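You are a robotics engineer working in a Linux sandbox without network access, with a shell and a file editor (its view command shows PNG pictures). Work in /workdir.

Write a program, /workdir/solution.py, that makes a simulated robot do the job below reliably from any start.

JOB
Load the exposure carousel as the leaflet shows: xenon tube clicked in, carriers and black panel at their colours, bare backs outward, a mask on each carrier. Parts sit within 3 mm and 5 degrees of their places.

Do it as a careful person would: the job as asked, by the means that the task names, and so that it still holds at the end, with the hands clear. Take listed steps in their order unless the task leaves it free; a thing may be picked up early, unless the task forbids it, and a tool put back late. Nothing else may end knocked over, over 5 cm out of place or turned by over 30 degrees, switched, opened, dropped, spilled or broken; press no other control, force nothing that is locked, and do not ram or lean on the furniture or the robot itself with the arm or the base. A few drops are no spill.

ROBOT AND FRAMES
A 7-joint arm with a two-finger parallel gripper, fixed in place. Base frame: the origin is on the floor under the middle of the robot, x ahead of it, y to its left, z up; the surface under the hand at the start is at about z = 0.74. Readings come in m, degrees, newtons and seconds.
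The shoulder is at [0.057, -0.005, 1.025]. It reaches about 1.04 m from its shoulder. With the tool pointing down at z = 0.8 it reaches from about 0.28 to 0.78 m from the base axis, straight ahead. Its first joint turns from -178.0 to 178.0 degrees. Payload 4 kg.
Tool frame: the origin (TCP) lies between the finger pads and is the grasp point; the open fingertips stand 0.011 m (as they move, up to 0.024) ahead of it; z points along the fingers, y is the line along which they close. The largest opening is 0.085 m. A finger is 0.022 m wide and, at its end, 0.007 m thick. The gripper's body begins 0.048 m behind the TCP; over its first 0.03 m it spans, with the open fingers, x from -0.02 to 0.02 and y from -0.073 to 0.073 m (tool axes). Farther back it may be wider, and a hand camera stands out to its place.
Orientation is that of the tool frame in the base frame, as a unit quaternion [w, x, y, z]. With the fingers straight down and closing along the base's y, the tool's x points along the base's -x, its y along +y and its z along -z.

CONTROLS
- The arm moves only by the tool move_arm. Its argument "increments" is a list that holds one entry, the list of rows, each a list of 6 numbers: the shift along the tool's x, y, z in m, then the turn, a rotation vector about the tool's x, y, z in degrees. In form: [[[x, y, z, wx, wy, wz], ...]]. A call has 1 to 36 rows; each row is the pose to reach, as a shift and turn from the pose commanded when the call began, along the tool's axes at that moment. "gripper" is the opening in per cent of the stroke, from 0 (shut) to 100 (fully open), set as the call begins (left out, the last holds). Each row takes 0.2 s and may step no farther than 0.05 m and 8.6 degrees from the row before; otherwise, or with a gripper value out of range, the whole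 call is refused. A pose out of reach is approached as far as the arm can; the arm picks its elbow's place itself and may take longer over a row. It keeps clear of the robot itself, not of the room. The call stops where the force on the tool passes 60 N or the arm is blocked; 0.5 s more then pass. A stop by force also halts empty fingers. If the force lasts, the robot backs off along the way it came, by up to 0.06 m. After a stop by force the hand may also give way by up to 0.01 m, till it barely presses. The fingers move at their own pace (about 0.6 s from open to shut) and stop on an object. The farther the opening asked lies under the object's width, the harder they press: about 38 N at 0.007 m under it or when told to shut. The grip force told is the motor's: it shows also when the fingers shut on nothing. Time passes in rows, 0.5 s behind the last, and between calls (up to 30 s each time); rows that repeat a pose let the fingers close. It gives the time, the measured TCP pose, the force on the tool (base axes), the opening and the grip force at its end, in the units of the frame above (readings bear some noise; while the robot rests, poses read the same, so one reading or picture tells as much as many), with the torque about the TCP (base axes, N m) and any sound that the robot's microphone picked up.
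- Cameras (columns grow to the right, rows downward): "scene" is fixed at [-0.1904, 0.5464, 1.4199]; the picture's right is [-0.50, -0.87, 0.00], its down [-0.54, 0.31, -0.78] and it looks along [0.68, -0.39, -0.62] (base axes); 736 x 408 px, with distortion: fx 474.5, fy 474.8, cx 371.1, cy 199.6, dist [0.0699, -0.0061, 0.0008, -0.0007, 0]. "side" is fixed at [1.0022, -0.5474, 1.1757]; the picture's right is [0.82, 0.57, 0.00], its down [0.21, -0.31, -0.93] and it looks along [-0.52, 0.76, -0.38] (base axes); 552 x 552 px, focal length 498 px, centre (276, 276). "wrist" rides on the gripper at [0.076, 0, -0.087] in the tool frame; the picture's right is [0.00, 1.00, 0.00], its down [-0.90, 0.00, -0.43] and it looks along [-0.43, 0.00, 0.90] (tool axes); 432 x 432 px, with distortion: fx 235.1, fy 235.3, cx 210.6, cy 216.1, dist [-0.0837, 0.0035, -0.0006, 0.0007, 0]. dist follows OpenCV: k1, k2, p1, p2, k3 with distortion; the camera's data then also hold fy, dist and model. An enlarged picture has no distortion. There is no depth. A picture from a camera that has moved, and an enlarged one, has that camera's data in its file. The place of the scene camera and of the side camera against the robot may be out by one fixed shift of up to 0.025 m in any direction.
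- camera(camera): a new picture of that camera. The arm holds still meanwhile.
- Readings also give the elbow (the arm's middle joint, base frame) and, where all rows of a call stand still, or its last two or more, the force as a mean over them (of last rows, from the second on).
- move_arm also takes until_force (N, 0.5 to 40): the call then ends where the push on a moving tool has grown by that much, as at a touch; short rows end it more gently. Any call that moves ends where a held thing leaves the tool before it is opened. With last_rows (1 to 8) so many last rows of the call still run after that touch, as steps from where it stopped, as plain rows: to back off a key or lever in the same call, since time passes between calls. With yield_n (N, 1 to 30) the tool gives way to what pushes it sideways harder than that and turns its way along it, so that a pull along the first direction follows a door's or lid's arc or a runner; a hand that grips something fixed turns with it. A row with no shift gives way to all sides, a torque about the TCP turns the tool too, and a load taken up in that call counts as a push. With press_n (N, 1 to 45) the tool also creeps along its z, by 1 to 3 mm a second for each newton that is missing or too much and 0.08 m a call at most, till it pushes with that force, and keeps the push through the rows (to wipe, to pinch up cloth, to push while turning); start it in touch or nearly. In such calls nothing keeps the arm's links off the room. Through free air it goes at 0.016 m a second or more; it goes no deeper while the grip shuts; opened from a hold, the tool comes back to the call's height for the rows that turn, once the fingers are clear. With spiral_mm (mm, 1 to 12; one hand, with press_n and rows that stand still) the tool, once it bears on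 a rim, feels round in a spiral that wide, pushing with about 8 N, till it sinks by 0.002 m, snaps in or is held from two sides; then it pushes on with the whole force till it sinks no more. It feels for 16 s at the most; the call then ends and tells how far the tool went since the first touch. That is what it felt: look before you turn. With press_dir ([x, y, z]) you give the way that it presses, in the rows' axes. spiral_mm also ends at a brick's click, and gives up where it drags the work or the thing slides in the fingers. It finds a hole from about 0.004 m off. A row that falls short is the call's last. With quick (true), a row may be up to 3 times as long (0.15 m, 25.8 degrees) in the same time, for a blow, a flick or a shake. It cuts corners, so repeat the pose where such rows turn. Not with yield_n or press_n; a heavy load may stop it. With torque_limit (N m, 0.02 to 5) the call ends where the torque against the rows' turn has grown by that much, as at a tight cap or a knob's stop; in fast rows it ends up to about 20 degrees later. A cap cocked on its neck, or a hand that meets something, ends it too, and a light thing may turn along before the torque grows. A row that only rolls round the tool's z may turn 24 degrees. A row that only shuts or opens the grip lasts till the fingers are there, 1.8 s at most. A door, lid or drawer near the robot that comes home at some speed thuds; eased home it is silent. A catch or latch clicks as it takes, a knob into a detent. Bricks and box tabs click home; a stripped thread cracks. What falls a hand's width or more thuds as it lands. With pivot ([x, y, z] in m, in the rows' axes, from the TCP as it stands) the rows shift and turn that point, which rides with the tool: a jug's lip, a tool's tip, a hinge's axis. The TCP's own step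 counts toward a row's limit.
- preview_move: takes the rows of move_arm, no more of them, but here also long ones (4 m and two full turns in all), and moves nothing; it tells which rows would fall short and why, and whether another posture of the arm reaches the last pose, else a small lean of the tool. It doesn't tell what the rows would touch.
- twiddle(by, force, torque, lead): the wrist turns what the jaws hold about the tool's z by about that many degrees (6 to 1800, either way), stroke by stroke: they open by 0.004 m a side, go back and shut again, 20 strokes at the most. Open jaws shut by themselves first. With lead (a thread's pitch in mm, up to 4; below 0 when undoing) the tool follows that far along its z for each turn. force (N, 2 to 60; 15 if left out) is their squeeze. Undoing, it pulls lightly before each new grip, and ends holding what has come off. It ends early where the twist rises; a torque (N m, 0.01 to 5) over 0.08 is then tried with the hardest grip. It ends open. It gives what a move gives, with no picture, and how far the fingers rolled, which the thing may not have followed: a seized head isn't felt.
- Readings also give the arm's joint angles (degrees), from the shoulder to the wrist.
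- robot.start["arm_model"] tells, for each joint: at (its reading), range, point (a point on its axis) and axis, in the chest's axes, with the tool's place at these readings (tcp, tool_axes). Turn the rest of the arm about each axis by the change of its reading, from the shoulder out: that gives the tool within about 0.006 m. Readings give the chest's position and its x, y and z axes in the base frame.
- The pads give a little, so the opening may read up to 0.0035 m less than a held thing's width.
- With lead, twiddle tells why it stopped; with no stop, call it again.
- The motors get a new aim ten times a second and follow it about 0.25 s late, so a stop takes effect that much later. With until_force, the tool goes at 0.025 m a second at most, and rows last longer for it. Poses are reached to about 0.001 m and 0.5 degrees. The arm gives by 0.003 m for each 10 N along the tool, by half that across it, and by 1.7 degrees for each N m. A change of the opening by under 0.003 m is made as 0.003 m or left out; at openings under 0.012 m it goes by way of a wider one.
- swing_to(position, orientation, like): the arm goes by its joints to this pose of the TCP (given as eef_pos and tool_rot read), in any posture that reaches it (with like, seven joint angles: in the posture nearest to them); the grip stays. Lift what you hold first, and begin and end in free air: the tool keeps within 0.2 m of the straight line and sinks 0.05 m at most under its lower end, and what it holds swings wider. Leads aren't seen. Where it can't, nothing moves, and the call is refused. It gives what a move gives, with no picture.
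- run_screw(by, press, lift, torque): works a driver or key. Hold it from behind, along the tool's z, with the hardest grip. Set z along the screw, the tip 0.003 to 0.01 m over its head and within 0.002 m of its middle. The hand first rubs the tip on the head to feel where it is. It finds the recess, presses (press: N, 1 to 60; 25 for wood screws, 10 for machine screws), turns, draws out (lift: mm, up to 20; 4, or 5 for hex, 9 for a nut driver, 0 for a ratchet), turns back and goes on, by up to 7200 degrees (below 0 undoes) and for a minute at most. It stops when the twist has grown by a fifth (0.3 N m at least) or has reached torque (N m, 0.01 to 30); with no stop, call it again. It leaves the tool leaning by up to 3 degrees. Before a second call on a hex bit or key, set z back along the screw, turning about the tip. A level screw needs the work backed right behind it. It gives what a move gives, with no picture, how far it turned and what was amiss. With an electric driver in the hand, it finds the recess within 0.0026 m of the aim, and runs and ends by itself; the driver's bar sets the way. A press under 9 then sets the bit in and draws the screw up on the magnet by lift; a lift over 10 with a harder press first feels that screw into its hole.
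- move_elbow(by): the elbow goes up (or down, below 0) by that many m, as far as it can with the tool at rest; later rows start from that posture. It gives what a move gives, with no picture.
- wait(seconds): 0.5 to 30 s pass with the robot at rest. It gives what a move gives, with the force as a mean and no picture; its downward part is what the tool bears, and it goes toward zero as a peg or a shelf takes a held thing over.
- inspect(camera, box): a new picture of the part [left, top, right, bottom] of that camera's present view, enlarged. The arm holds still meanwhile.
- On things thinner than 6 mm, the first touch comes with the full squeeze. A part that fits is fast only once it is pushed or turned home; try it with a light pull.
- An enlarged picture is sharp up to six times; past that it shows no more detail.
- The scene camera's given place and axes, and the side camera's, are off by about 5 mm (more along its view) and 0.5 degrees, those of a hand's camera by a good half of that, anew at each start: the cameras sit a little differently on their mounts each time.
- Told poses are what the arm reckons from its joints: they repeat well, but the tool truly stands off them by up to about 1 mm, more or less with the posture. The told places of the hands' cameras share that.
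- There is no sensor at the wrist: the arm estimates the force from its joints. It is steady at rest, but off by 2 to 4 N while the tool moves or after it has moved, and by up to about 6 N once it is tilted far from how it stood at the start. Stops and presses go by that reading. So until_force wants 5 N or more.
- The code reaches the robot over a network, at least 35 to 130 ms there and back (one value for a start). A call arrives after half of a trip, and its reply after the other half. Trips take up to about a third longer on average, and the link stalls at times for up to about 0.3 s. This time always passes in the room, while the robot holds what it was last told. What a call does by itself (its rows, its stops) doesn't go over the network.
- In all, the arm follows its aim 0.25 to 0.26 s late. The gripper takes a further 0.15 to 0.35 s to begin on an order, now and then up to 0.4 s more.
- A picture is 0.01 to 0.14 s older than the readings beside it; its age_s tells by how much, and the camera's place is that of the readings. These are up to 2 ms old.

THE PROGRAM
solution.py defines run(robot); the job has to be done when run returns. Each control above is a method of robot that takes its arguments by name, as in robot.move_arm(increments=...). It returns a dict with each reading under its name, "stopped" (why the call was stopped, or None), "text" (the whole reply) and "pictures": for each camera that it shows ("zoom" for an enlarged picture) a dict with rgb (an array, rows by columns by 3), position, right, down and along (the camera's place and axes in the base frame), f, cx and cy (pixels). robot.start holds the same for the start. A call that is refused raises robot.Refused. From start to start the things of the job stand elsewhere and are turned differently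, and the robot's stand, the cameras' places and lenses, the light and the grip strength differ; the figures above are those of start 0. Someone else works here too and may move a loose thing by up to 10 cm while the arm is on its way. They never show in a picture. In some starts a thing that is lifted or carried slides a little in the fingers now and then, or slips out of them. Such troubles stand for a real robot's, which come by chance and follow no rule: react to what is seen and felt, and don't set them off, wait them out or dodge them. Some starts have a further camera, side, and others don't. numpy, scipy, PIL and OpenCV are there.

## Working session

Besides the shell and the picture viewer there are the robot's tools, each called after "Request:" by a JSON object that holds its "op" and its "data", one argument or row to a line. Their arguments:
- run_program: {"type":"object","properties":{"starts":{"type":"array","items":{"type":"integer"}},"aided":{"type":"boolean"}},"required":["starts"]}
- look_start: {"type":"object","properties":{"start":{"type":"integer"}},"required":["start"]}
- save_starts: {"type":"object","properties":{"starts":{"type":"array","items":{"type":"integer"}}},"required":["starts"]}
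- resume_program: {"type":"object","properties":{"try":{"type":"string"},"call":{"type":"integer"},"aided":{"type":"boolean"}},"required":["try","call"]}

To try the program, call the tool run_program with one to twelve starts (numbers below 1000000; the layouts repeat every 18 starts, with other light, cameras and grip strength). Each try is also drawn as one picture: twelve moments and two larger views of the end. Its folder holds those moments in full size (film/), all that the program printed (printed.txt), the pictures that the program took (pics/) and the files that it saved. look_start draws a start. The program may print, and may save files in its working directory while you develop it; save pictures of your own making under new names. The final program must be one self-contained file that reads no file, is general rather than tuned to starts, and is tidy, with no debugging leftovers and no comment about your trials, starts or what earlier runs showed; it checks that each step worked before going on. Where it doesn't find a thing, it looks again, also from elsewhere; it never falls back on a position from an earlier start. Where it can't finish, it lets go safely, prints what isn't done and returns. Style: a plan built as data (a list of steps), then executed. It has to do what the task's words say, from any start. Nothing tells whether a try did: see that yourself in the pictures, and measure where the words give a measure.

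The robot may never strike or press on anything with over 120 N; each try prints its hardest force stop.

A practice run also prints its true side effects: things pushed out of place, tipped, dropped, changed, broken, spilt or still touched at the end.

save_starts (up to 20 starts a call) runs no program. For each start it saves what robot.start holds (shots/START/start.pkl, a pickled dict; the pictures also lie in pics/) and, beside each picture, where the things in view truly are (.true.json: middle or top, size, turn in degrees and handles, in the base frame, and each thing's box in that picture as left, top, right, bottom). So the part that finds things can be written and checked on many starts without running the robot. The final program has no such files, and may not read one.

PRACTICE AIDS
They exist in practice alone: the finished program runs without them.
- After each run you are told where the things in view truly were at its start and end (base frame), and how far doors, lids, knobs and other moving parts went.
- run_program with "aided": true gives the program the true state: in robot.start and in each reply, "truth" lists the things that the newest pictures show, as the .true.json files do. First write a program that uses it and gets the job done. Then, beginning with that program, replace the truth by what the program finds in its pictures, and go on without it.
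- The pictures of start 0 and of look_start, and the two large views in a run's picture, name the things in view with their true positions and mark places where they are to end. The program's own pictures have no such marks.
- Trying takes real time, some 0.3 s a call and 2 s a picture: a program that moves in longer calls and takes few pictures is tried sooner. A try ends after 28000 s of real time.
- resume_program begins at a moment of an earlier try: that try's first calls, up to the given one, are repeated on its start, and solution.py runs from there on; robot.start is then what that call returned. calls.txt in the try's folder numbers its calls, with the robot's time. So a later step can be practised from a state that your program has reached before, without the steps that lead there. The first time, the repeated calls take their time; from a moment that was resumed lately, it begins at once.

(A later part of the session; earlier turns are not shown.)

```bash
cd /workdir; grep -v "^     " runs/006_start4/log.txt | cut -c1-150 | head -120; grep "^     " runs/006_start4/log.txt | grep "{'[^gu]" | grep -v seconds | cut -c1-330
```

```text
carousel ([443.4, 372.2, 750.0], [0.0, 0.0, -70.6])
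calib ([442.9, 371.5, 747.4], [0.0, 0.0, -70.8]) ([-0.8, 0.6, -1.0], [-0.0, 0.1, 0.2]) 0.9665
['blue', 'purple', 'orange', 'black', 'red', 'yellow', 'green'] 0.1002
===== xenon tube
plan 0.0 0 0 0 spare 0.0791 0.1016 clear 0.0297
fit 41 ([1.1, 0.3, -0.5], [0.0, 0.0, 0.0]) 0.6775
inhand 53 ([-3.3, -0.6, -1.9], [-0.1, 1.5, -0.0]) 0.7158
local ([-0.2, -0.4, 0.0], [0.0, 0.0, 0.0]) 0.7476
entered True ([0.1, 0.2, 7.5], [-0.0, -0.1, -0.0])
down False ([-0.0, 0.3, 3.3], [-0.0, -0.1, -0.0])
pressed 20 ([-0.3, 1.2, 1.8], [0.2, 0.0, -0.0])
pressed 30 ([-1.2, 1.5, -2.1], [0.3, 0.3, -0.0])
pressed 45 ([-2.7, 1.5, -22.0], [0.4, 0.3, -0.0])
TRUE [-0.905, -0.5357, 2.5549] -71.0 0 -70.8096
===== filter cylinder
plan 0.0 75 0 0 spare 0.1288 0.1012 clear 0.1056
fit 68 ([-0.9, 0.1, -0.6], [0.0, 0.0, 0.0]) 0.3701
inhand 88 ([-0.6, 0.3, -3.4], [0.1, 0.0, -0.0]) 0.6738
local ([-0.1, -0.6, 0.0], [0.0, 0.0, 0.0]) 0.6361
entered False ([0.1, 0.1, 2.3], [-0.3, -0.3, -0.2])
TRUE [-0.905, 0.4643, 2.0549] -72.0 0 -70.8096
===== filter cover
plan 0.8 180 8 0 spare 0.031 0.1582 clear 0.0153
fit 103 ([-1.3, -0.3, -1.8], [0.0, 0.0, 0.3]) 0.6485
inhand 121 ([-0.7, 0.0, -4.6], [0.0, -1.6, 0.2]) 0.219
local ([-0.3, -0.0, 0.0], [0.0, 0.0, 0.0]) 0.7822
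entered True ([-0.5, 0.9, 5.5], [0.2, -0.1, -0.2])
down False ([-0.8, 0.2, 7.6], [-0.0, -0.1, -0.2])
TRUE [273.095, -152.5357, -122.4451] 156.0 0 -70.8096
===== black panel
plan 5.3684 90 0 0 spare 0.0199 0.1163 clear 0.0037
fit 137 ([-0.2, -0.2, -2.5], [0.0, 0.0, -0.7]) 0.6333
inhand 154 ([0.4, 0.2, -0.9], [0.1, -0.2, 0.4]) 0.7352
local ([-0.2, -0.0, 0.0], [0.0, 0.0, 0.0]) 0.6671
entered True ([0.3, -0.2, 9.5], [-0.1, 0.2, -0.1])
down False ([-0.3, -0.6, -0.2], [-0.1, 0.2, 0.0])
TRUE [-1.3971, -0.1706, 2.5549] 84.0 0 83.4761
===== yellow specimen carrier
plan 5.0954 90 0 0 spare 0.046 0.1159 clear 0.0029
fit 167 ([-0.6, 0.5, -0.0], [0.0, 0.0, -0.8]) 0.4861
inhand 183 ([0.1, -0.3, -6.2], [0.0, 0.3, 0.0]) 0.6469
local ([-0.1, 0.0, 0.0], [0.0, 0.0, 0.0]) 0.6382
entered True ([-0.2, 0.2, 9.8], [-0.2, 0.0, 0.3])
down False ([-0.4, 0.4, 7.9], [-0.2, 0.0, 0.3])
TRUE [-1.2886, -0.9996, 2.5549] -173.0 0 -173.6667
===== blue specimen carrier
plan 0.0 90 0 0 spare 0.0669 0.0544 clear 0.0586
fit 196 ([0.5, 0.9, -2.6], [0.0, 0.0, -0.2]) 0.6632
inhand 216 ([-0.8, 0.2, -4.0], [0.1, -0.1, -0.0]) 0.7575
local ([0.2, -0.6, 0.0], [0.0, 0.0, 0.0]) 0.6479
entered True ([0.3, -0.5, 9.5], [-0.1, 0.1, 0.0])
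down False ([-0.3, -0.2, 3.3], [-0.2, 0.1, 0.0])
TRUE [-1.6817, 0.4824, 2.5549] -71.0 0 -70.8096
===== green specimen carrier
plan 5.8813 90 16 0 spare 0.0307 0.1195 clear 0.0037
fit 231 ([0.1, 0.9, -2.0], [0.0, 0.0, -0.4]) 0.6297
inhand 247 ([-0.9, -0.3, -1.3], [-0.1, 0.1, -0.0]) 0.6864
local ([-0.0, 0.1, 0.0], [0.0, 0.0, 0.0]) 0.6416
entered True ([-0.2, 0.5, 10.5], [-0.0, 0.0, -0.3])
down True ([-1.0, 0.6, 0.2], [-0.0, 0.0, -0.3])
TRUE [-0.1887, 0.0057, 2.5549] -122.0 1 -122.2382
===== orange specimen carrier
plan 5.8813 90 16 0 spare 0.0572 0.1182 clear 0.0037
fit 263 ([-0.1, 1.1, -1.8], [0.0, 0.0, -0.3]) 0.6738
inhand 276 ([0.4, 0.7, -1.5], [0.1, -0.1, -0.0]) 0.7582
local ([-0.6, 0.0, 0.0], [0.0, 0.0, 0.0]) 0.6451
entered True ([-0.1, 0.6, 10.1], [-0.1, 0.1, -0.3])
down True ([0.5, 0.4, 0.5], [-0.1, 0.1, -0.2])
TRUE [-0.5776, 0.0461, 2.5549] 32.0 0 32.0476
===== red specimen carrier
plan 7.6725 90 8 0 spare 0.0348 0.0905 clear 0.0031
fit 292 ([-0.1, 1.0, -2.4], [0.0, 0.0, 0.1]) 0.5893
inhand 310 ([-0.5, -0.6, -6.5], [-0.2, -0.0, -0.2]) 0.6968
local ([0.3, -0.5, 0.0], [0.0, 0.0, 0.0]) 0.6336
entered True ([-0.1, 0.5, 9.2], [-0.1, 0.3, 0.0])
down False ([-0.2, 0.5, 5.0], [-0.1, 0.3, -0.1])
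TRUE [-1.0755, 0.1149, 2.5549] 135.0 0 134.9047
===== purple specimen carrier
plan 0.8 90 8 0 spare 0.0477 0.0929 clear 0.0975
fit 323 ([0.5, 0.9, -1.1], [0.0, 0.0, 0.9]) 0.496
inhand 340 ([-1.1, 0.3, -2.5], [0.0, -0.2, -0.6]) 0.7893
local ([-0.2, -0.3, 0.0], [0.0, 0.0, 0.0]) 0.6656
entered True ([-0.4, -0.0, 10.1], [-0.1, 0.2, -0.0])
down True ([-0.1, 0.4, 1.2], [-0.1, 0.1, -0.1])
TRUE [-1.1254, -0.229, 2.5549] -20.0 0 -19.381
===== cover mask
plan 0.0 0 0 0 spare 0.1177 0.163 clear 0.0233
fit 356 ([0.4, 0.1, 0.1], [0.0, 0.0, -0.1]) 0.8562
inhand 372 ([-0.7, 0.2, -2.1], [-0.2, -0.1, 0.0]) 0.7148
head ([0.3, 0.4, -0.4], [0.0, 0.0, -1.4]) 0.6665
entered True ([-0.7, -0.6, 98.4], [0.1, -0.5, 0.0])
rest 0.032
down True ([0.1, -0.1, 31.7], [-0.1, -0.4, 0.0])
TRUE [-1.0755, -0.8851, 2.5549] 134.0 0 134.9047
===== cover mask
plan 0.0 0 0 0 spare 0.173 0.1313 clear 0.0233
fit 385 ([1.1, -0.7, 0.1], [0.0, 0.0, -0.4]) 0.7877
inhand 402 ([-5.7, 0.3, -5.8], [-0.1, 2.4, -0.6]) 0.6008
head ([0.1, 0.4, 0.5], [0.0, 0.0, -1.2]) 0.7332
entered True ([0.1, 0.8, 98.5], [0.3, 0.1, -0.0])
rest 0.032
down True ([0.4, 0.6, 31.6], [0.3, 0.1, -0.0])
TRUE [-1.5776, 0.0461, 2.5549] 31.0 0 32.0476
===== cover mask
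plan 0.0 0 0 180 spare 0.182 0.1545 clear 0.0233
fit 418 ([1.7, -0.4, -0.0], [0.0, 0.0, 0.3]) 0.5779
inhand 438 ([0.0, -0.2, -0.4], [-0.0, 0.0, -0.2]) 0.6291
head ([0.6, 0.3, 0.2], [0.0, 0.0, 0.8]) 0.7282
entered True ([-0.2, -0.1, 97.9], [0.3, 0.2, 0.0])
rest 0.032
down True ([-0.5, 0.9, 31.2], [0.3, 0.2, 0.0])
TRUE [-2.2886, -0.9996, 2.5549] 6.0 0 6.3333
===== cover mask
plan 0.0 0 0 180 spare 0.1455 0.1295 clear 0.0233
fit 454 ([1.3, -1.1, 0.1], [0.0, 0.0, -0.1]) 0.6056
inhand 473 ([-0.3, -0.2, -2.1], [-0.1, -0.9, 1.0]) 0.6385
head ([0.1, -0.0, 0.4], [0.0, 0.0, 0.3]) 0.7562
entered True ([-0.0, -0.4, 97.8], [0.4, 0.2, -0.2])
rest 0.032
down True ([-0.3, 0.0, 30.4], [0.4, 0.2, -0.2])
     3 move_ 1  9.3 [0.3916, 0.201, 1.1827] [0.6, -0.2, 0.2] 0.0852 0.1 [36, -4, 5, 89, 0, 75, 0] {'mean force': [0.64, -0.2, 0.13]}
     36 move_ 1 {'gripper': 99.99999999999999} 51.6 [0.4337, 0.4273, 0.9626] [0.6, -1.0, -0.7] 0.0852 0.2 [25, 48, -53, 65, 37, 83, 92] {'mean force': [0.72, -0.95, -0.77]}
     42 move_ 1 {'gripper': 37.64705882352941} 60.8 [0.351, 0.5463, 0.9112] [1.1, 0.0, -0.8] 0.0315 0.1 [59, 49, -7, 57, 5, 75, -102] {'mean force': [0.91, 0.13, -0.73]}
     45 move_ 1 {'gripper': 9.411764705882353} 64.6 [0.3521, 0.5456, 0.8674] [0.9, 0.0, 0.5] 0.0159 29.3 [59, 51, -6, 60, 5, 69, -102] {'mean force': [0.84, 0.15, 0.48]}
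     46 move_ 2  65.6 [0.3521, 0.5456, 0.8674] [1.1, 0.2, 0.4] 0.0159 29.3 [59, 51, -6, 60, 5, 69, -102] {'mean force': [0.89, 0.22, 0.43]}
     57 move_ 5 {'until_force': 7} 76.7 [0.4432, 0.3718, 0.8687] [1.4, 0.7, 0.2] 0.0159 29.5 [44, 40, 0, 83, -1, 57, -114] {'stopped': "stopped in row 5: the force on the tool changed by as much as was asked; the commanded pose now lies on the row's line, as far along as the tool got", 'stopped in row 5': "the force on the tool 
     58 move_ 5 {'press_n': 20, 'press_dir': [0.0027881617133793763, 0.00047602760960135677, 0.9999959997679864]} 78.2 [0.4437, 0.372, 0.8672] [-2.4, -3.3, 18.8] 0.0159 29.6 [44, 40, 1, 83, -1, 57, -114] {'mean force': [-1.49, -2.01, 14.69], 'heard': 'snap'}
     59 move_ 5 {'press_n': 30, 'press_dir': [0.005100255012750639, 0.003740187009350468, 0.9999799989999502]} 79.8 [0.4436, 0.3724, 0.8633] [-3.8, -4.5, 27.3] 0.0159 27.9 [44, 40, 1, 84, -1, 56, -114] {'mean force': [-3.71, -4.41, 26.08]}
     60 move_ 5 {'press_n': 45, 'press_dir': [0.009044280372691555, 0.005848181293620103, 0.9999419982019444]} 81.3 [0.443, 0.3736, 0.8434] [-6.2, -4.7, 30.0] 0.0156 27.1 [44, 42, 1, 85, -1, 53, -114] {'mean force': [-5.14, -4.22, 29.03]}
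     61 move_ 1 {'gripper': 27.05882352941176} 83.3 [0.4423, 0.3731, 0.8434] [1.4, 0.2, 0.0] 0.0228 0.1 [44, 41, 1, 85, -1, 53, -114] {'mean force': [1.24, 0.18, -0.11]}
     64 move_ 1 {'gripper': 99.99999999999999} 87.1 [0.4427, 0.3721, 0.9054] [1.4, 0.0, -0.7] 0.0852 0.0 [45, 37, 1, 80, -1, 62, -114] {'mean force': [1.25, -0.09, -0.64]}
     69 move_ 1 {'gripper': 82.3529411764706} 90.8 [0.4121, 0.196, 0.8928] [0.7, 1.0, -0.7] 0.0705 0.0 [32, 24, 5, 108, -2, 49, -103] {'mean force': [0.84, 0.92, -0.92]}
     80 move_ 1 {'gripper': 54.11764705882352} 101.1 [0.4122, 0.1979, 0.8584] [1.5, -0.5, -0.9] 0.0531 31.7 [33, 27, 5, 110, -3, 43, -103] {'mean force': [1.64, -0.03, -0.44]}
     81 move_ 2  102.1 [0.4122, 0.198, 0.8584] [1.5, -0.4, -0.9] 0.0531 32.1 [33, 27, 5, 110, -3, 43, -103] {'mean force': [1.43, -0.33, -0.8]}
     95 move_ 7 {'until_force': 7} 116.6 [0.4435, 0.3725, 0.8681] [0.5, -0.2, 1.2] 0.0531 31.1 [37, 41, -12, 82, 10, 59, -48] {'stopped': "stopped in row 7: the force on the tool changed by as much as was asked; the commanded pose now lies on the row's line, as far along as the tool got", 'stopped in row 7': "the force on the to
     96 move_ 1 {'gripper': 71.76470588235293} 117.8 [0.4436, 0.3725, 0.8681] [0.9, 0.0, 0.7] 0.0609 0.2 [37, 41, -12, 82, 10, 59, -48] {'mean force': [0.78, -0.01, 0.86]}
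     99 move_ 1 {'gripper': 99.99999999999999} 121.3 [0.4428, 0.3724, 0.9234] [1.2, -0.5, -0.8] 0.0849 0.2 [37, 37, -13, 78, 9, 67, -47] {'mean force': [1.41, -0.53, -0.81]}
     104 move_ 1 {'gripper': 84.70588235294119} 128.6 [0.7314, 0.258, 0.8039] [1.5, 0.6, -1.3] 0.072 0.0 [23, 67, -1, 38, 7, 70, -51] {'mean force': [1.32, -0.02, -0.86]}
     113 move_ 1 {'gripper': 56.47058823529411} 137.9 [0.7329, 0.2574, 0.7679] [1.1, -0.4, 0.4] 0.0561 31.1 [23, 69, -1, 39, 7, 66, -51] {'mean force': [0.95, -0.63, 0.26]}
     114 move_ 2  138.8 [0.7329, 0.2575, 0.7679] [0.9, -0.5, 0.2] 0.0561 32.0 [23, 69, -1, 39, 7, 66, -51] {'mean force': [0.95, -0.65, 0.21]}
     117 move_ 5  141.6 [0.7333, 0.2574, 0.9208] [1.0, 0.7, -0.3] 0.0483 0.0 [23, 64, 0, 22, 6, 88, -48] {'stopped': 'stopped in row 5: the held thing left the tool; the commanded pose is now the measured one', 'stopped in row 5': 'the held thing left the tool; the commanded pose is now the measured one'}
     129 move_ 3 {'until_force': 7} 154.6 [0.4433, 0.3708, 0.8997] [-1.4, -1.5, 5.4] 0.0387 1.8 [19, 41, -36, 84, 19, 58, 52] {'stopped': "stopped in row 3: the force on the tool changed by as much as was asked; the commanded pose now lies on the row's line, as far along as the tool got", 'stopped in row 3': "the force on the to
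     130 move_ 1 {'gripper': 74.11764705882352} 156.2 [0.443, 0.37, 0.899] [0.3, 0.6, 0.3] 0.0633 0.0 [19, 41, -36, 84, 19, 58, 52] {'mean force': [0.34, 0.71, 0.28]}
     133 move_ 1 {'gripper': 99.99999999999999} 158.1 [0.4428, 0.3706, 0.9219] [1.8, 0.2, -1.2] 0.0852 0.1 [19, 40, -37, 82, 18, 62, 53] {'mean force': [1.65, 0.26, -1.11]}
     138 move_ 1 {'gripper': 61.17647058823529} 163.9 [0.1952, 0.6669, 0.9144] [1.9, -0.9, 0.0] 0.0519 0.2 [75, 62, -15, 30, 13, 89, -30] {'mean force': [1.79, -0.92, -0.15]}
     146 move_ 1 {'gripper': 43.52941176470588} 171.4 [0.196, 0.6679, 0.8612] [1.2, 0.1, -0.6] 0.0453 35.4 [74, 63, -14, 37, 13, 81, -32] {'mean force': [1.24, -0.01, -0.52]}
     147 move_ 2  172.4 [0.196, 0.6679, 0.8612] [1.1, 0.2, -0.7] 0.0453 34.9 [74, 63, -14, 37, 13, 81, -32] {'mean force': [1.24, 0.05, -0.55]}
     159 move_ 7 {'until_force': 7} 186.8 [0.3677, 0.3805, 0.861] [0.6, 0.1, 0.9] 0.0453 35.5 [27, 42, -40, 92, 32, 57, 96] {'stopped': "stopped in row 7: the force on the tool changed by as much as was asked; the commanded pose now lies on the row's line, as far along as the tool got", 'stopped in row 7': "the force on the tool
     160 move_ 1 {'gripper': 61.17647058823529} 187.9 [0.3677, 0.3805, 0.861] [0.6, 0.3, 0.9] 0.0519 0.0 [27, 42, -40, 92, 32, 57, 96] {'mean force': [0.68, 0.28, 0.88]}
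     163 move_ 1 {'gripper': 99.99999999999999} 190.5 [0.3678, 0.3799, 0.9242] [0.7, -1.0, -0.2] 0.0849 0.1 [25, 38, -43, 87, 28, 66, 99] {'mean force': [0.58, -0.99, -0.1]}
     168 move_ 1 {'gripper': 61.17647058823529} 196.9 [0.247, 0.6262, 0.9183] [1.4, 0.1, -0.7] 0.0519 0.0 [70, 55, -10, 43, 8, 82, -25] {'mean force': [1.35, 0.13, -0.83]}
     175 move_ 1 {'gripper': 43.52941176470588} 203.6 [0.2483, 0.6271, 0.8645] [1.8, 0.3, -0.4] 0.0447 35.6 [70, 57, -10, 49, 8, 75, -26] {'mean force': [1.16, 0.35, 0.08]}
     176 move_ 2  204.6 [0.2483, 0.6274, 0.8644] [1.9, 0.3, -0.6] 0.0447 35.0 [70, 57, -10, 49, 8, 75, -26] {'mean force': [1.82, 0.2, -0.61]}
     188 move_ 7 {'until_force': 7} 218.8 [0.4512, 0.2952, 0.8698] [1.4, 0.6, -0.7] 0.0447 35.6 [48, 35, 17, 93, -12, 53, -110] {'stopped': "stopped in row 5: the force on the tool changed by as much as was asked; the commanded pose now lies on the row's line, as far along as the tool got", 'stopped in row 5': "the force on the 
     189 move_ 1 {'gripper': 61.17647058823529} 220.0 [0.4512, 0.2952, 0.8698] [1.4, 0.7, -0.6] 0.0519 0.1 [48, 35, 17, 93, -12, 53, -110] {'mean force': [1.25, 0.71, -0.71]}
     192 move_ 1 {'gripper': 99.99999999999999} 222.4 [0.4512, 0.2953, 0.9236] [0.4, 0.1, -1.5] 0.0849 0.1 [49, 31, 19, 89, -11, 61, -111] {'mean force': [0.36, 0.18, -1.44]}
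     197 move_ 1 {'gripper': 61.17647058823529} 228.9 [0.2996, 0.5863, 0.9169] [0.9, -0.8, 0.5] 0.0519 0.1 [62, 52, -15, 51, 12, 79, -22] {'mean force': [0.95, -0.82, 0.58]}
     208 move_ 1 {'gripper': 43.52941176470588} 238.7 [0.3003, 0.5864, 0.8613] [1.5, -1.1, -0.1] 0.0447 35.4 [62, 54, -14, 56, 12, 71, -22] {'mean force': [1.37, -0.87, -0.23]}
     209 move_ 2  239.6 [0.3003, 0.5864, 0.8613] [1.2, -0.9, -0.4] 0.0447 35.2 [62, 54, -14, 56, 12, 71, -22] {'mean force': [1.37, -0.88, -0.3]}
     223 move_ 6 {'until_force': 7} 253.7 [0.5152, 0.3965, 0.8646] [0.6, 0.0, 1.5] 0.0447 35.2 [37, 49, -8, 65, 6, 66, -25] {'stopped': "stopped in row 6: the force on the tool changed by as much as was asked; the commanded pose now lies on the row's line, as far along as the tool got", 'stopped in row 6': "the force on the tool
     224 move_ 1 {'gripper': 61.17647058823529} 254.8 [0.5152, 0.3965, 0.8646] [0.9, 0.0, 1.0] 0.0519 0.1 [37, 49, -8, 65, 6, 66, -25] {'mean force': [0.74, 0.06, 1.12]}
     227 move_ 1 {'gripper': 99.99999999999999} 257.0 [0.515, 0.3964, 0.9243] [-0.2, 1.2, -0.2] 0.0849 0.1 [37, 46, -8, 60, 5, 74, -25] {'mean force': [0.06, 1.04, -0.08]}
     232 move_ 1 {'gripper': 61.17647058823529} 262.9 [0.2432, 0.7287, 0.9154] [0.2, -0.4, -0.5] 0.0519 0.1 [76, 60, -10, 36, 17, 71, -32] {'mean force': [0.24, -0.49, -0.62]}
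     239 move_ 1 {'gripper': 43.52941176470588} 270.2 [0.2439, 0.7293, 0.861] [-0.1, -0.1, -0.2] 0.0447 35.5 [76, 62, -9, 41, 17, 64, -34] {'mean force': [-0.03, -0.24, -0.15]}
     240 move_ 2  271.2 [0.2439, 0.7294, 0.861] [0.1, -0.4, -0.1] 0.0447 34.9 [76, 62, -9, 41, 17, 64, -34] {'mean force': [0.01, -0.27, -0.17]}
     256 move_ 1 {'gripper': 61.17647058823529} 288.7 [0.5057, 0.333, 0.8606] [1.6, 0.8, -0.2] 0.0519 0.0 [52, 41, 11, 85, 11, 51, -83] {'mean force': [1.74, 0.83, 0.0]}
     259 move_ 1 {'gripper': 99.99999999999999} 291.1 [0.5057, 0.3326, 0.9246] [2.5, 0.6, -1.0] 0.0849 0.1 [51, 37, 11, 80, 10, 60, -81] {'mean force': [2.53, 0.45, -0.99]}
     264 move_ 1 {'gripper': 61.17647058823529} 296.6 [0.295, 0.6881, 0.9159] [1.8, -0.9, -0.8] 0.0519 0.0 [69, 54, -14, 47, 19, 65, -30] {'mean force': [1.94, -0.83, -0.68]}
     268 move_ 1 {'gripper': 43.52941176470588} 301.4 [0.2948, 0.6883, 0.8608] [0.4, -0.3, -0.2] 0.0447 35.4 [69, 57, -13, 52, 20, 58, -32] {'mean force': [0.35, 0.0, -0.19]}
     269 move_ 2  302.4 [0.2948, 0.6883, 0.8608] [0.3, -0.2, -0.2] 0.0447 35.3 [69, 57, -13, 52, 20, 58, -32] {'mean force': [0.32, -0.19, -0.33]}
     285 move_ 1 {'gripper': 61.17647058823529} 319.6 [0.4043, 0.4332, 0.8606] [-0.3, -0.1, 0.5] 0.0519 0.0 [21, 48, -39, 84, 16, 52, 63] {'mean force': [-0.25, -0.13, 0.66]}
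     288 move_ 1 {'gripper': 99.99999999999999} 322.1 [0.4037, 0.4331, 0.9239] [1.2, -0.2, -1.4] 0.0849 0.0 [20, 43, -42, 80, 14, 60, 63] {'mean force': [1.26, -0.34, -1.38]}
     293 move_ 1 {'gripper': 61.17647058823529} 327.4 [0.348, 0.6477, 0.9161] [1.2, -1.1, -0.4] 0.0519 0.0 [64, 58, -11, 38, 12, 77, -19] {'mean force': [1.28, -1.16, -0.57]}
     301 move_ 1 {'gripper': 43.52941176470588} 335.1 [0.3483, 0.6484, 0.861] [1.1, 0.2, 0.8] 0.0447 35.2 [64, 60, -11, 43, 12, 70, -20] {'mean force': [1.22, 0.12, 0.54]}
     302 move_ 2  336.0 [0.3483, 0.6484, 0.861] [1.4, 0.1, 0.6] 0.0447 34.9 [64, 60, -11, 43, 12, 70, -20] {'mean force': [1.22, 0.19, 0.57]}
     314 move_ 6 {'until_force': 7} 351.5 [0.3898, 0.319, 0.8659] [0.8, -0.6, -0.3] 0.0447 35.3 [60, 38, 25, 91, -16, 63, -165] {'stopped': "stopped in row 6: the force on the tool changed by as much as was asked; the commanded pose now lies on the row's line, as far along as the tool got", 'stopped in row 6': "the force on the 
     315 move_ 1 {'gripper': 61.17647058823529} 353.0 [0.3898, 0.319, 0.8659] [0.8, -0.3, -0.5] 0.0519 0.0 [59, 38, 25, 91, -16, 63, -165] {'mean force': [0.71, -0.34, -0.42]}
     318 move_ 1 {'gripper': 99.99999999999999} 355.4 [0.3898, 0.319, 0.9247] [0.6, 0.1, -1.1] 0.0849 0.1 [60, 34, 26, 87, -14, 71, -167] {'mean force': [0.65, 0.18, -1.14]}
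     324 move_ 1 {'gripper': 61.17647058823529} 364.1 [0.4003, 0.6073, 0.9171] [0.8, 0.4, -0.7] 0.0519 0.0 [55, 56, -18, 44, 17, 74, -16] {'mean force': [0.63, 0.47, -0.82]}
     332 move_ 1 {'gripper': 43.52941176470588} 371.7 [0.401, 0.608, 0.8629] [1.1, 0.8, 0.2] 0.0453 35.2 [55, 58, -17, 49, 17, 67, -16] {'mean force': [1.05, 0.75, 0.28]}
     333 move_ 2  372.6 [0.401, 0.608, 0.8629] [1.2, 0.8, 0.0] 0.0453 34.9 [55, 58, -17, 49, 17, 67, -16] {'mean force': [1.14, 0.74, 0.21]}
     349 move_ 1 {'gripper': 61.17647058823529} 388.7 [0.4679, 0.442, 0.8626] [1.7, 0.2, 0.3] 0.0519 0.1 [33, 46, -24, 76, 17, 54, 12] {'mean force': [1.42, 0.21, 0.59]}
     352 move_ 1 {'gripper': 99.99999999999999} 391.1 [0.4676, 0.4414, 0.9239] [0.0, -1.0, -0.3] 0.0849 0.1 [32, 43, -25, 71, 16, 62, 14] {'mean force': [0.07, -1.08, -0.29]}
     357 move_ 1 {'gripper': 34.35294117647059} 396.9 [0.456, 0.1096, 0.8266] [1.1, 0.0, -0.5] 0.0291 0.0 [-10, 37, -37, 110, 32, 43, 87] {'mean force': [1.19, -0.26, -0.69]}
     364 move_ 1 {'gripper': 6.117647058823529} 403.4 [0.4566, 0.11, 0.7848] [0.8, 0.0, -0.4] 0.0132 30.1 [-7, 42, -32, 112, 36, 37, 84] {'mean force': [0.93, -0.12, -0.53]}
     365 move_ 2  404.4 [0.4567, 0.11, 0.7848] [1.1, -0.2, -0.6] 0.0132 29.6 [-7, 42, -32, 112, 36, 37, 84] {'mean force': [0.98, -0.16, -0.47]}
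     378 move_ 1 {'gripper': 23.76470588235294} 419.6 [0.3896, 0.3175, 0.84] [1.2, 0.5, -0.4] 0.0204 0.1 [19, 41, -39, 100, 32, 50, 64] {'mean force': [1.25, 0.31, -0.34]}
     381 move_ 1 {'gripper': 99.99999999999999} 422.4 [0.3901, 0.3172, 0.9237] [1.2, 0.9, -1.4] 0.0849 0.0 [16, 34, -44, 94, 25, 62, 69] {'mean force': [1.06, 1.09, -1.43]}
     386 move_ 1 {'gripper': 34.35294117647059} 429.4 [0.5208, 0.0796, 0.8265] [1.1, 0.5, 0.1] 0.0291 0.0 [-9, 40, -29, 99, 25, 47, 69] {'mean force': [1.35, 0.59, 0.23]}
     394 move_ 1 {'gripper': 6.117647058823529} 436.7 [0.5221, 0.0805, 0.785] [0.4, -0.3, -0.1] 0.0132 31.2 [-8, 45, -28, 100, 29, 42, 65] {'mean force': [0.55, -0.19, -0.11]}
     395 move_ 2  437.7 [0.5221, 0.0805, 0.785] [0.4, 0.0, 0.1] 0.0132 31.1 [-8, 45, -28, 100, 29, 42, 65] {'mean force': [0.44, -0.14, -0.16]}
     411 move_ 1 {'gripper': 23.76470588235294} 455.8 [0.4024, 0.4357, 0.8399] [0.5, -0.8, 0.1] 0.0204 0.1 [42, 46, -16, 79, 13, 57, -30] {'mean force': [0.6, -0.8, -0.13]}
     414 move_ 1 {'gripper': 99.99999999999999} 458.3 [0.4019, 0.4354, 0.9245] [1.4, 0.9, -0.4] 0.0852 0.0 [42, 40, -17, 73, 11, 68, -28] {'mean force': [1.47, 0.73, -0.42]}
     419 move_ 1 {'gripper': 34.35294117647059} 464.4 [0.5365, -0.0025, 0.8255] [0.9, -0.4, -0.6] 0.0297 0.1 [-4, 38, -5, 98, 4, 45, -7] {'mean force': [0.75, -0.04, -0.72]}
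     430 move_ 1 {'gripper': 6.117647058823529} 473.9 [0.5394, -0.0028, 0.784] [0.0, -0.3, -1.3] 0.0132 29.3 [-3, 42, -4, 99, 4, 39, -7] {'mean force': [-0.05, -0.46, -1.35]}
     431 move_ 2  474.8 [0.5394, -0.0028, 0.784] [0.1, -0.6, -1.5] 0.0132 29.3 [-3, 42, -4, 99, 4, 39, -7] {'mean force': [0.04, -0.4, -1.42]}
     447 move_ 1 {'gripper': 23.76470588235294} 495.1 [0.4517, 0.2965, 0.8386] [1.4, -0.2, -0.1] 0.0204 0.0 [29, 39, -12, 94, 9, 49, -38] {'mean force': [1.57, -0.34, -0.19]}
     450 move_ 1 {'gripper': 99.99999999999999} 498.2 [0.4518, 0.2957, 0.924] [1.1, 0.6, -0.1] 0.0852 0.0 [28, 32, -13, 88, 7, 61, -36] {'mean force': [1.37, 0.53, -0.1]}
     455 move_ 1 {'gripper': 34.35294117647059} 503.1 [0.6102, 0.1544, 0.8259] [1.1, -0.1, -0.2] 0.0291 0.1 [6, 49, -18, 75, 16, 58, 12] {'mean force': [1.06, -0.06, -0.35]}
     465 move_ 1 {'gripper': 6.117647058823529} 513.3 [0.6119, 0.1553, 0.7851] [0.6, -0.9, -0.5] 0.0135 30.1 [7, 53, -17, 77, 16, 53, 12] {'mean force': [0.79, -0.92, -0.35]}
     466 move_ 2  514.2 [0.6119, 0.1553, 0.7851] [0.8, -0.8, -0.3] 0.0132 30.0 [7, 53, -17, 77, 16, 53, 12] {'mean force': [0.79, -0.83, -0.3]}
     482 move_ 1 {'gripper': 23.76470588235294} 531.4 [0.5074, 0.3312, 0.8391] [1.5, -0.3, -0.3] 0.0204 0.0 [24, 47, -22, 78, 19, 59, 8] {'mean force': [1.67, -0.15, -0.57]}
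     485 move_ 1 {'gripper': 99.99999999999999} 534.2 [0.5076, 0.3311, 0.9236] [1.6, 0.5, -0.2] 0.0852 0.1 [24, 42, -24, 72, 16, 70, 10] {'mean force': [1.45, 0.61, -0.24]}
     490 move_ 1 {'gripper': 34.35294117647059} 540.3 [0.5935, 0.2485, 0.8258] [0.6, -0.2, -0.5] 0.0288 0.0 [25, 49, 0, 72, 0, 59, -64] {'mean force': [0.56, -0.02, -0.7]}
     501 move_ 1 {'gripper': 6.117647058823529} 550.0 [0.5952, 0.248, 0.7846] [1.4, 0.7, -1.1] 0.0132 25.1 [25, 53, 0, 73, 0, 54, -64] {'mean force': [1.47, 0.56, -1.08]}
     502 move_ 2  550.9 [0.5952, 0.248, 0.7846] [1.5, 0.5, -1.1] 0.0132 25.8 [25, 53, 0, 73, 0, 54, -64] {'mean force': [1.46, 0.57, -0.98]}
     518 move_ 1 {'gripper': 23.76470588235294} 571.3 [0.5145, 0.3979, 0.8392] [0.5, -0.1, 0.2] 0.0204 0.0 [27, 54, -31, 66, 27, 67, 51] {'mean force': [0.76, -0.2, 0.1]}
     521 move_ 1 {'gripper': 99.99999999999999} 574.3 [0.5147, 0.3974, 0.9234] [1.1, -0.5, -0.9] 0.0849 0.1 [28, 50, -32, 59, 24, 78, 54] {'mean force': [1.14, -0.63, -0.87]}
     526 move_ 1 {'gripper': 34.35294117647059} 579.8 [0.6762, 0.1023, 0.8249] [1.0, -0.6, 0.3] 0.0291 0.1 [3, 55, -14, 61, 13, 65, 16] {'mean force': [1.18, -0.61, 0.05]}
     535 move_ 1 {'gripper': 6.117647058823529} 587.8 [0.6783, 0.1027, 0.7844] [0.8, -0.3, -0.5] 0.0132 29.5 [3, 58, -14, 62, 13, 61, 16] {'mean force': [0.87, -0.27, -0.4]}
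     536 move_ 2  588.8 [0.6783, 0.1027, 0.7844] [0.9, -0.1, -0.5] 0.0132 29.7 [3, 58, -14, 62, 13, 61, 16] {'mean force': [0.86, -0.33, -0.37]}
     539 move_ 5  591.3 [0.6777, 0.103, 0.9106] [1.0, -0.3, 0.2] 0.0048 0.2 [4, 51, -14, 54, 11, 77, 18] {'stopped': 'stopped in row 4: the held thing left the tool; the commanded pose is now the measured one', 'stopped in row 4': 'the held thing left the tool; the commanded pose is now the measured one'}
     547 move_ 17 {'until_force': 7} 601.8 [0.4685, 0.4446, 0.8944] [1.4, 0.1, 1.5] 0.0048 0.1 [30, 53, -40, 62, 32, 74, 94] {'stopped': "stopped in row 7: the force on the tool changed by as much as was asked; the commanded pose now lies on the row's line, as far along as the tool got", 'stopped in row 7': "the force on the too
     548 move_ 1 {'gripper': 23.76470588235294} 602.9 [0.4688, 0.4439, 0.8943] [1.7, 0.0, 1.6] 0.0201 0.4 [31, 53, -40, 62, 32, 75, 94] {'mean force': [1.31, 0.0, 1.65]}
```

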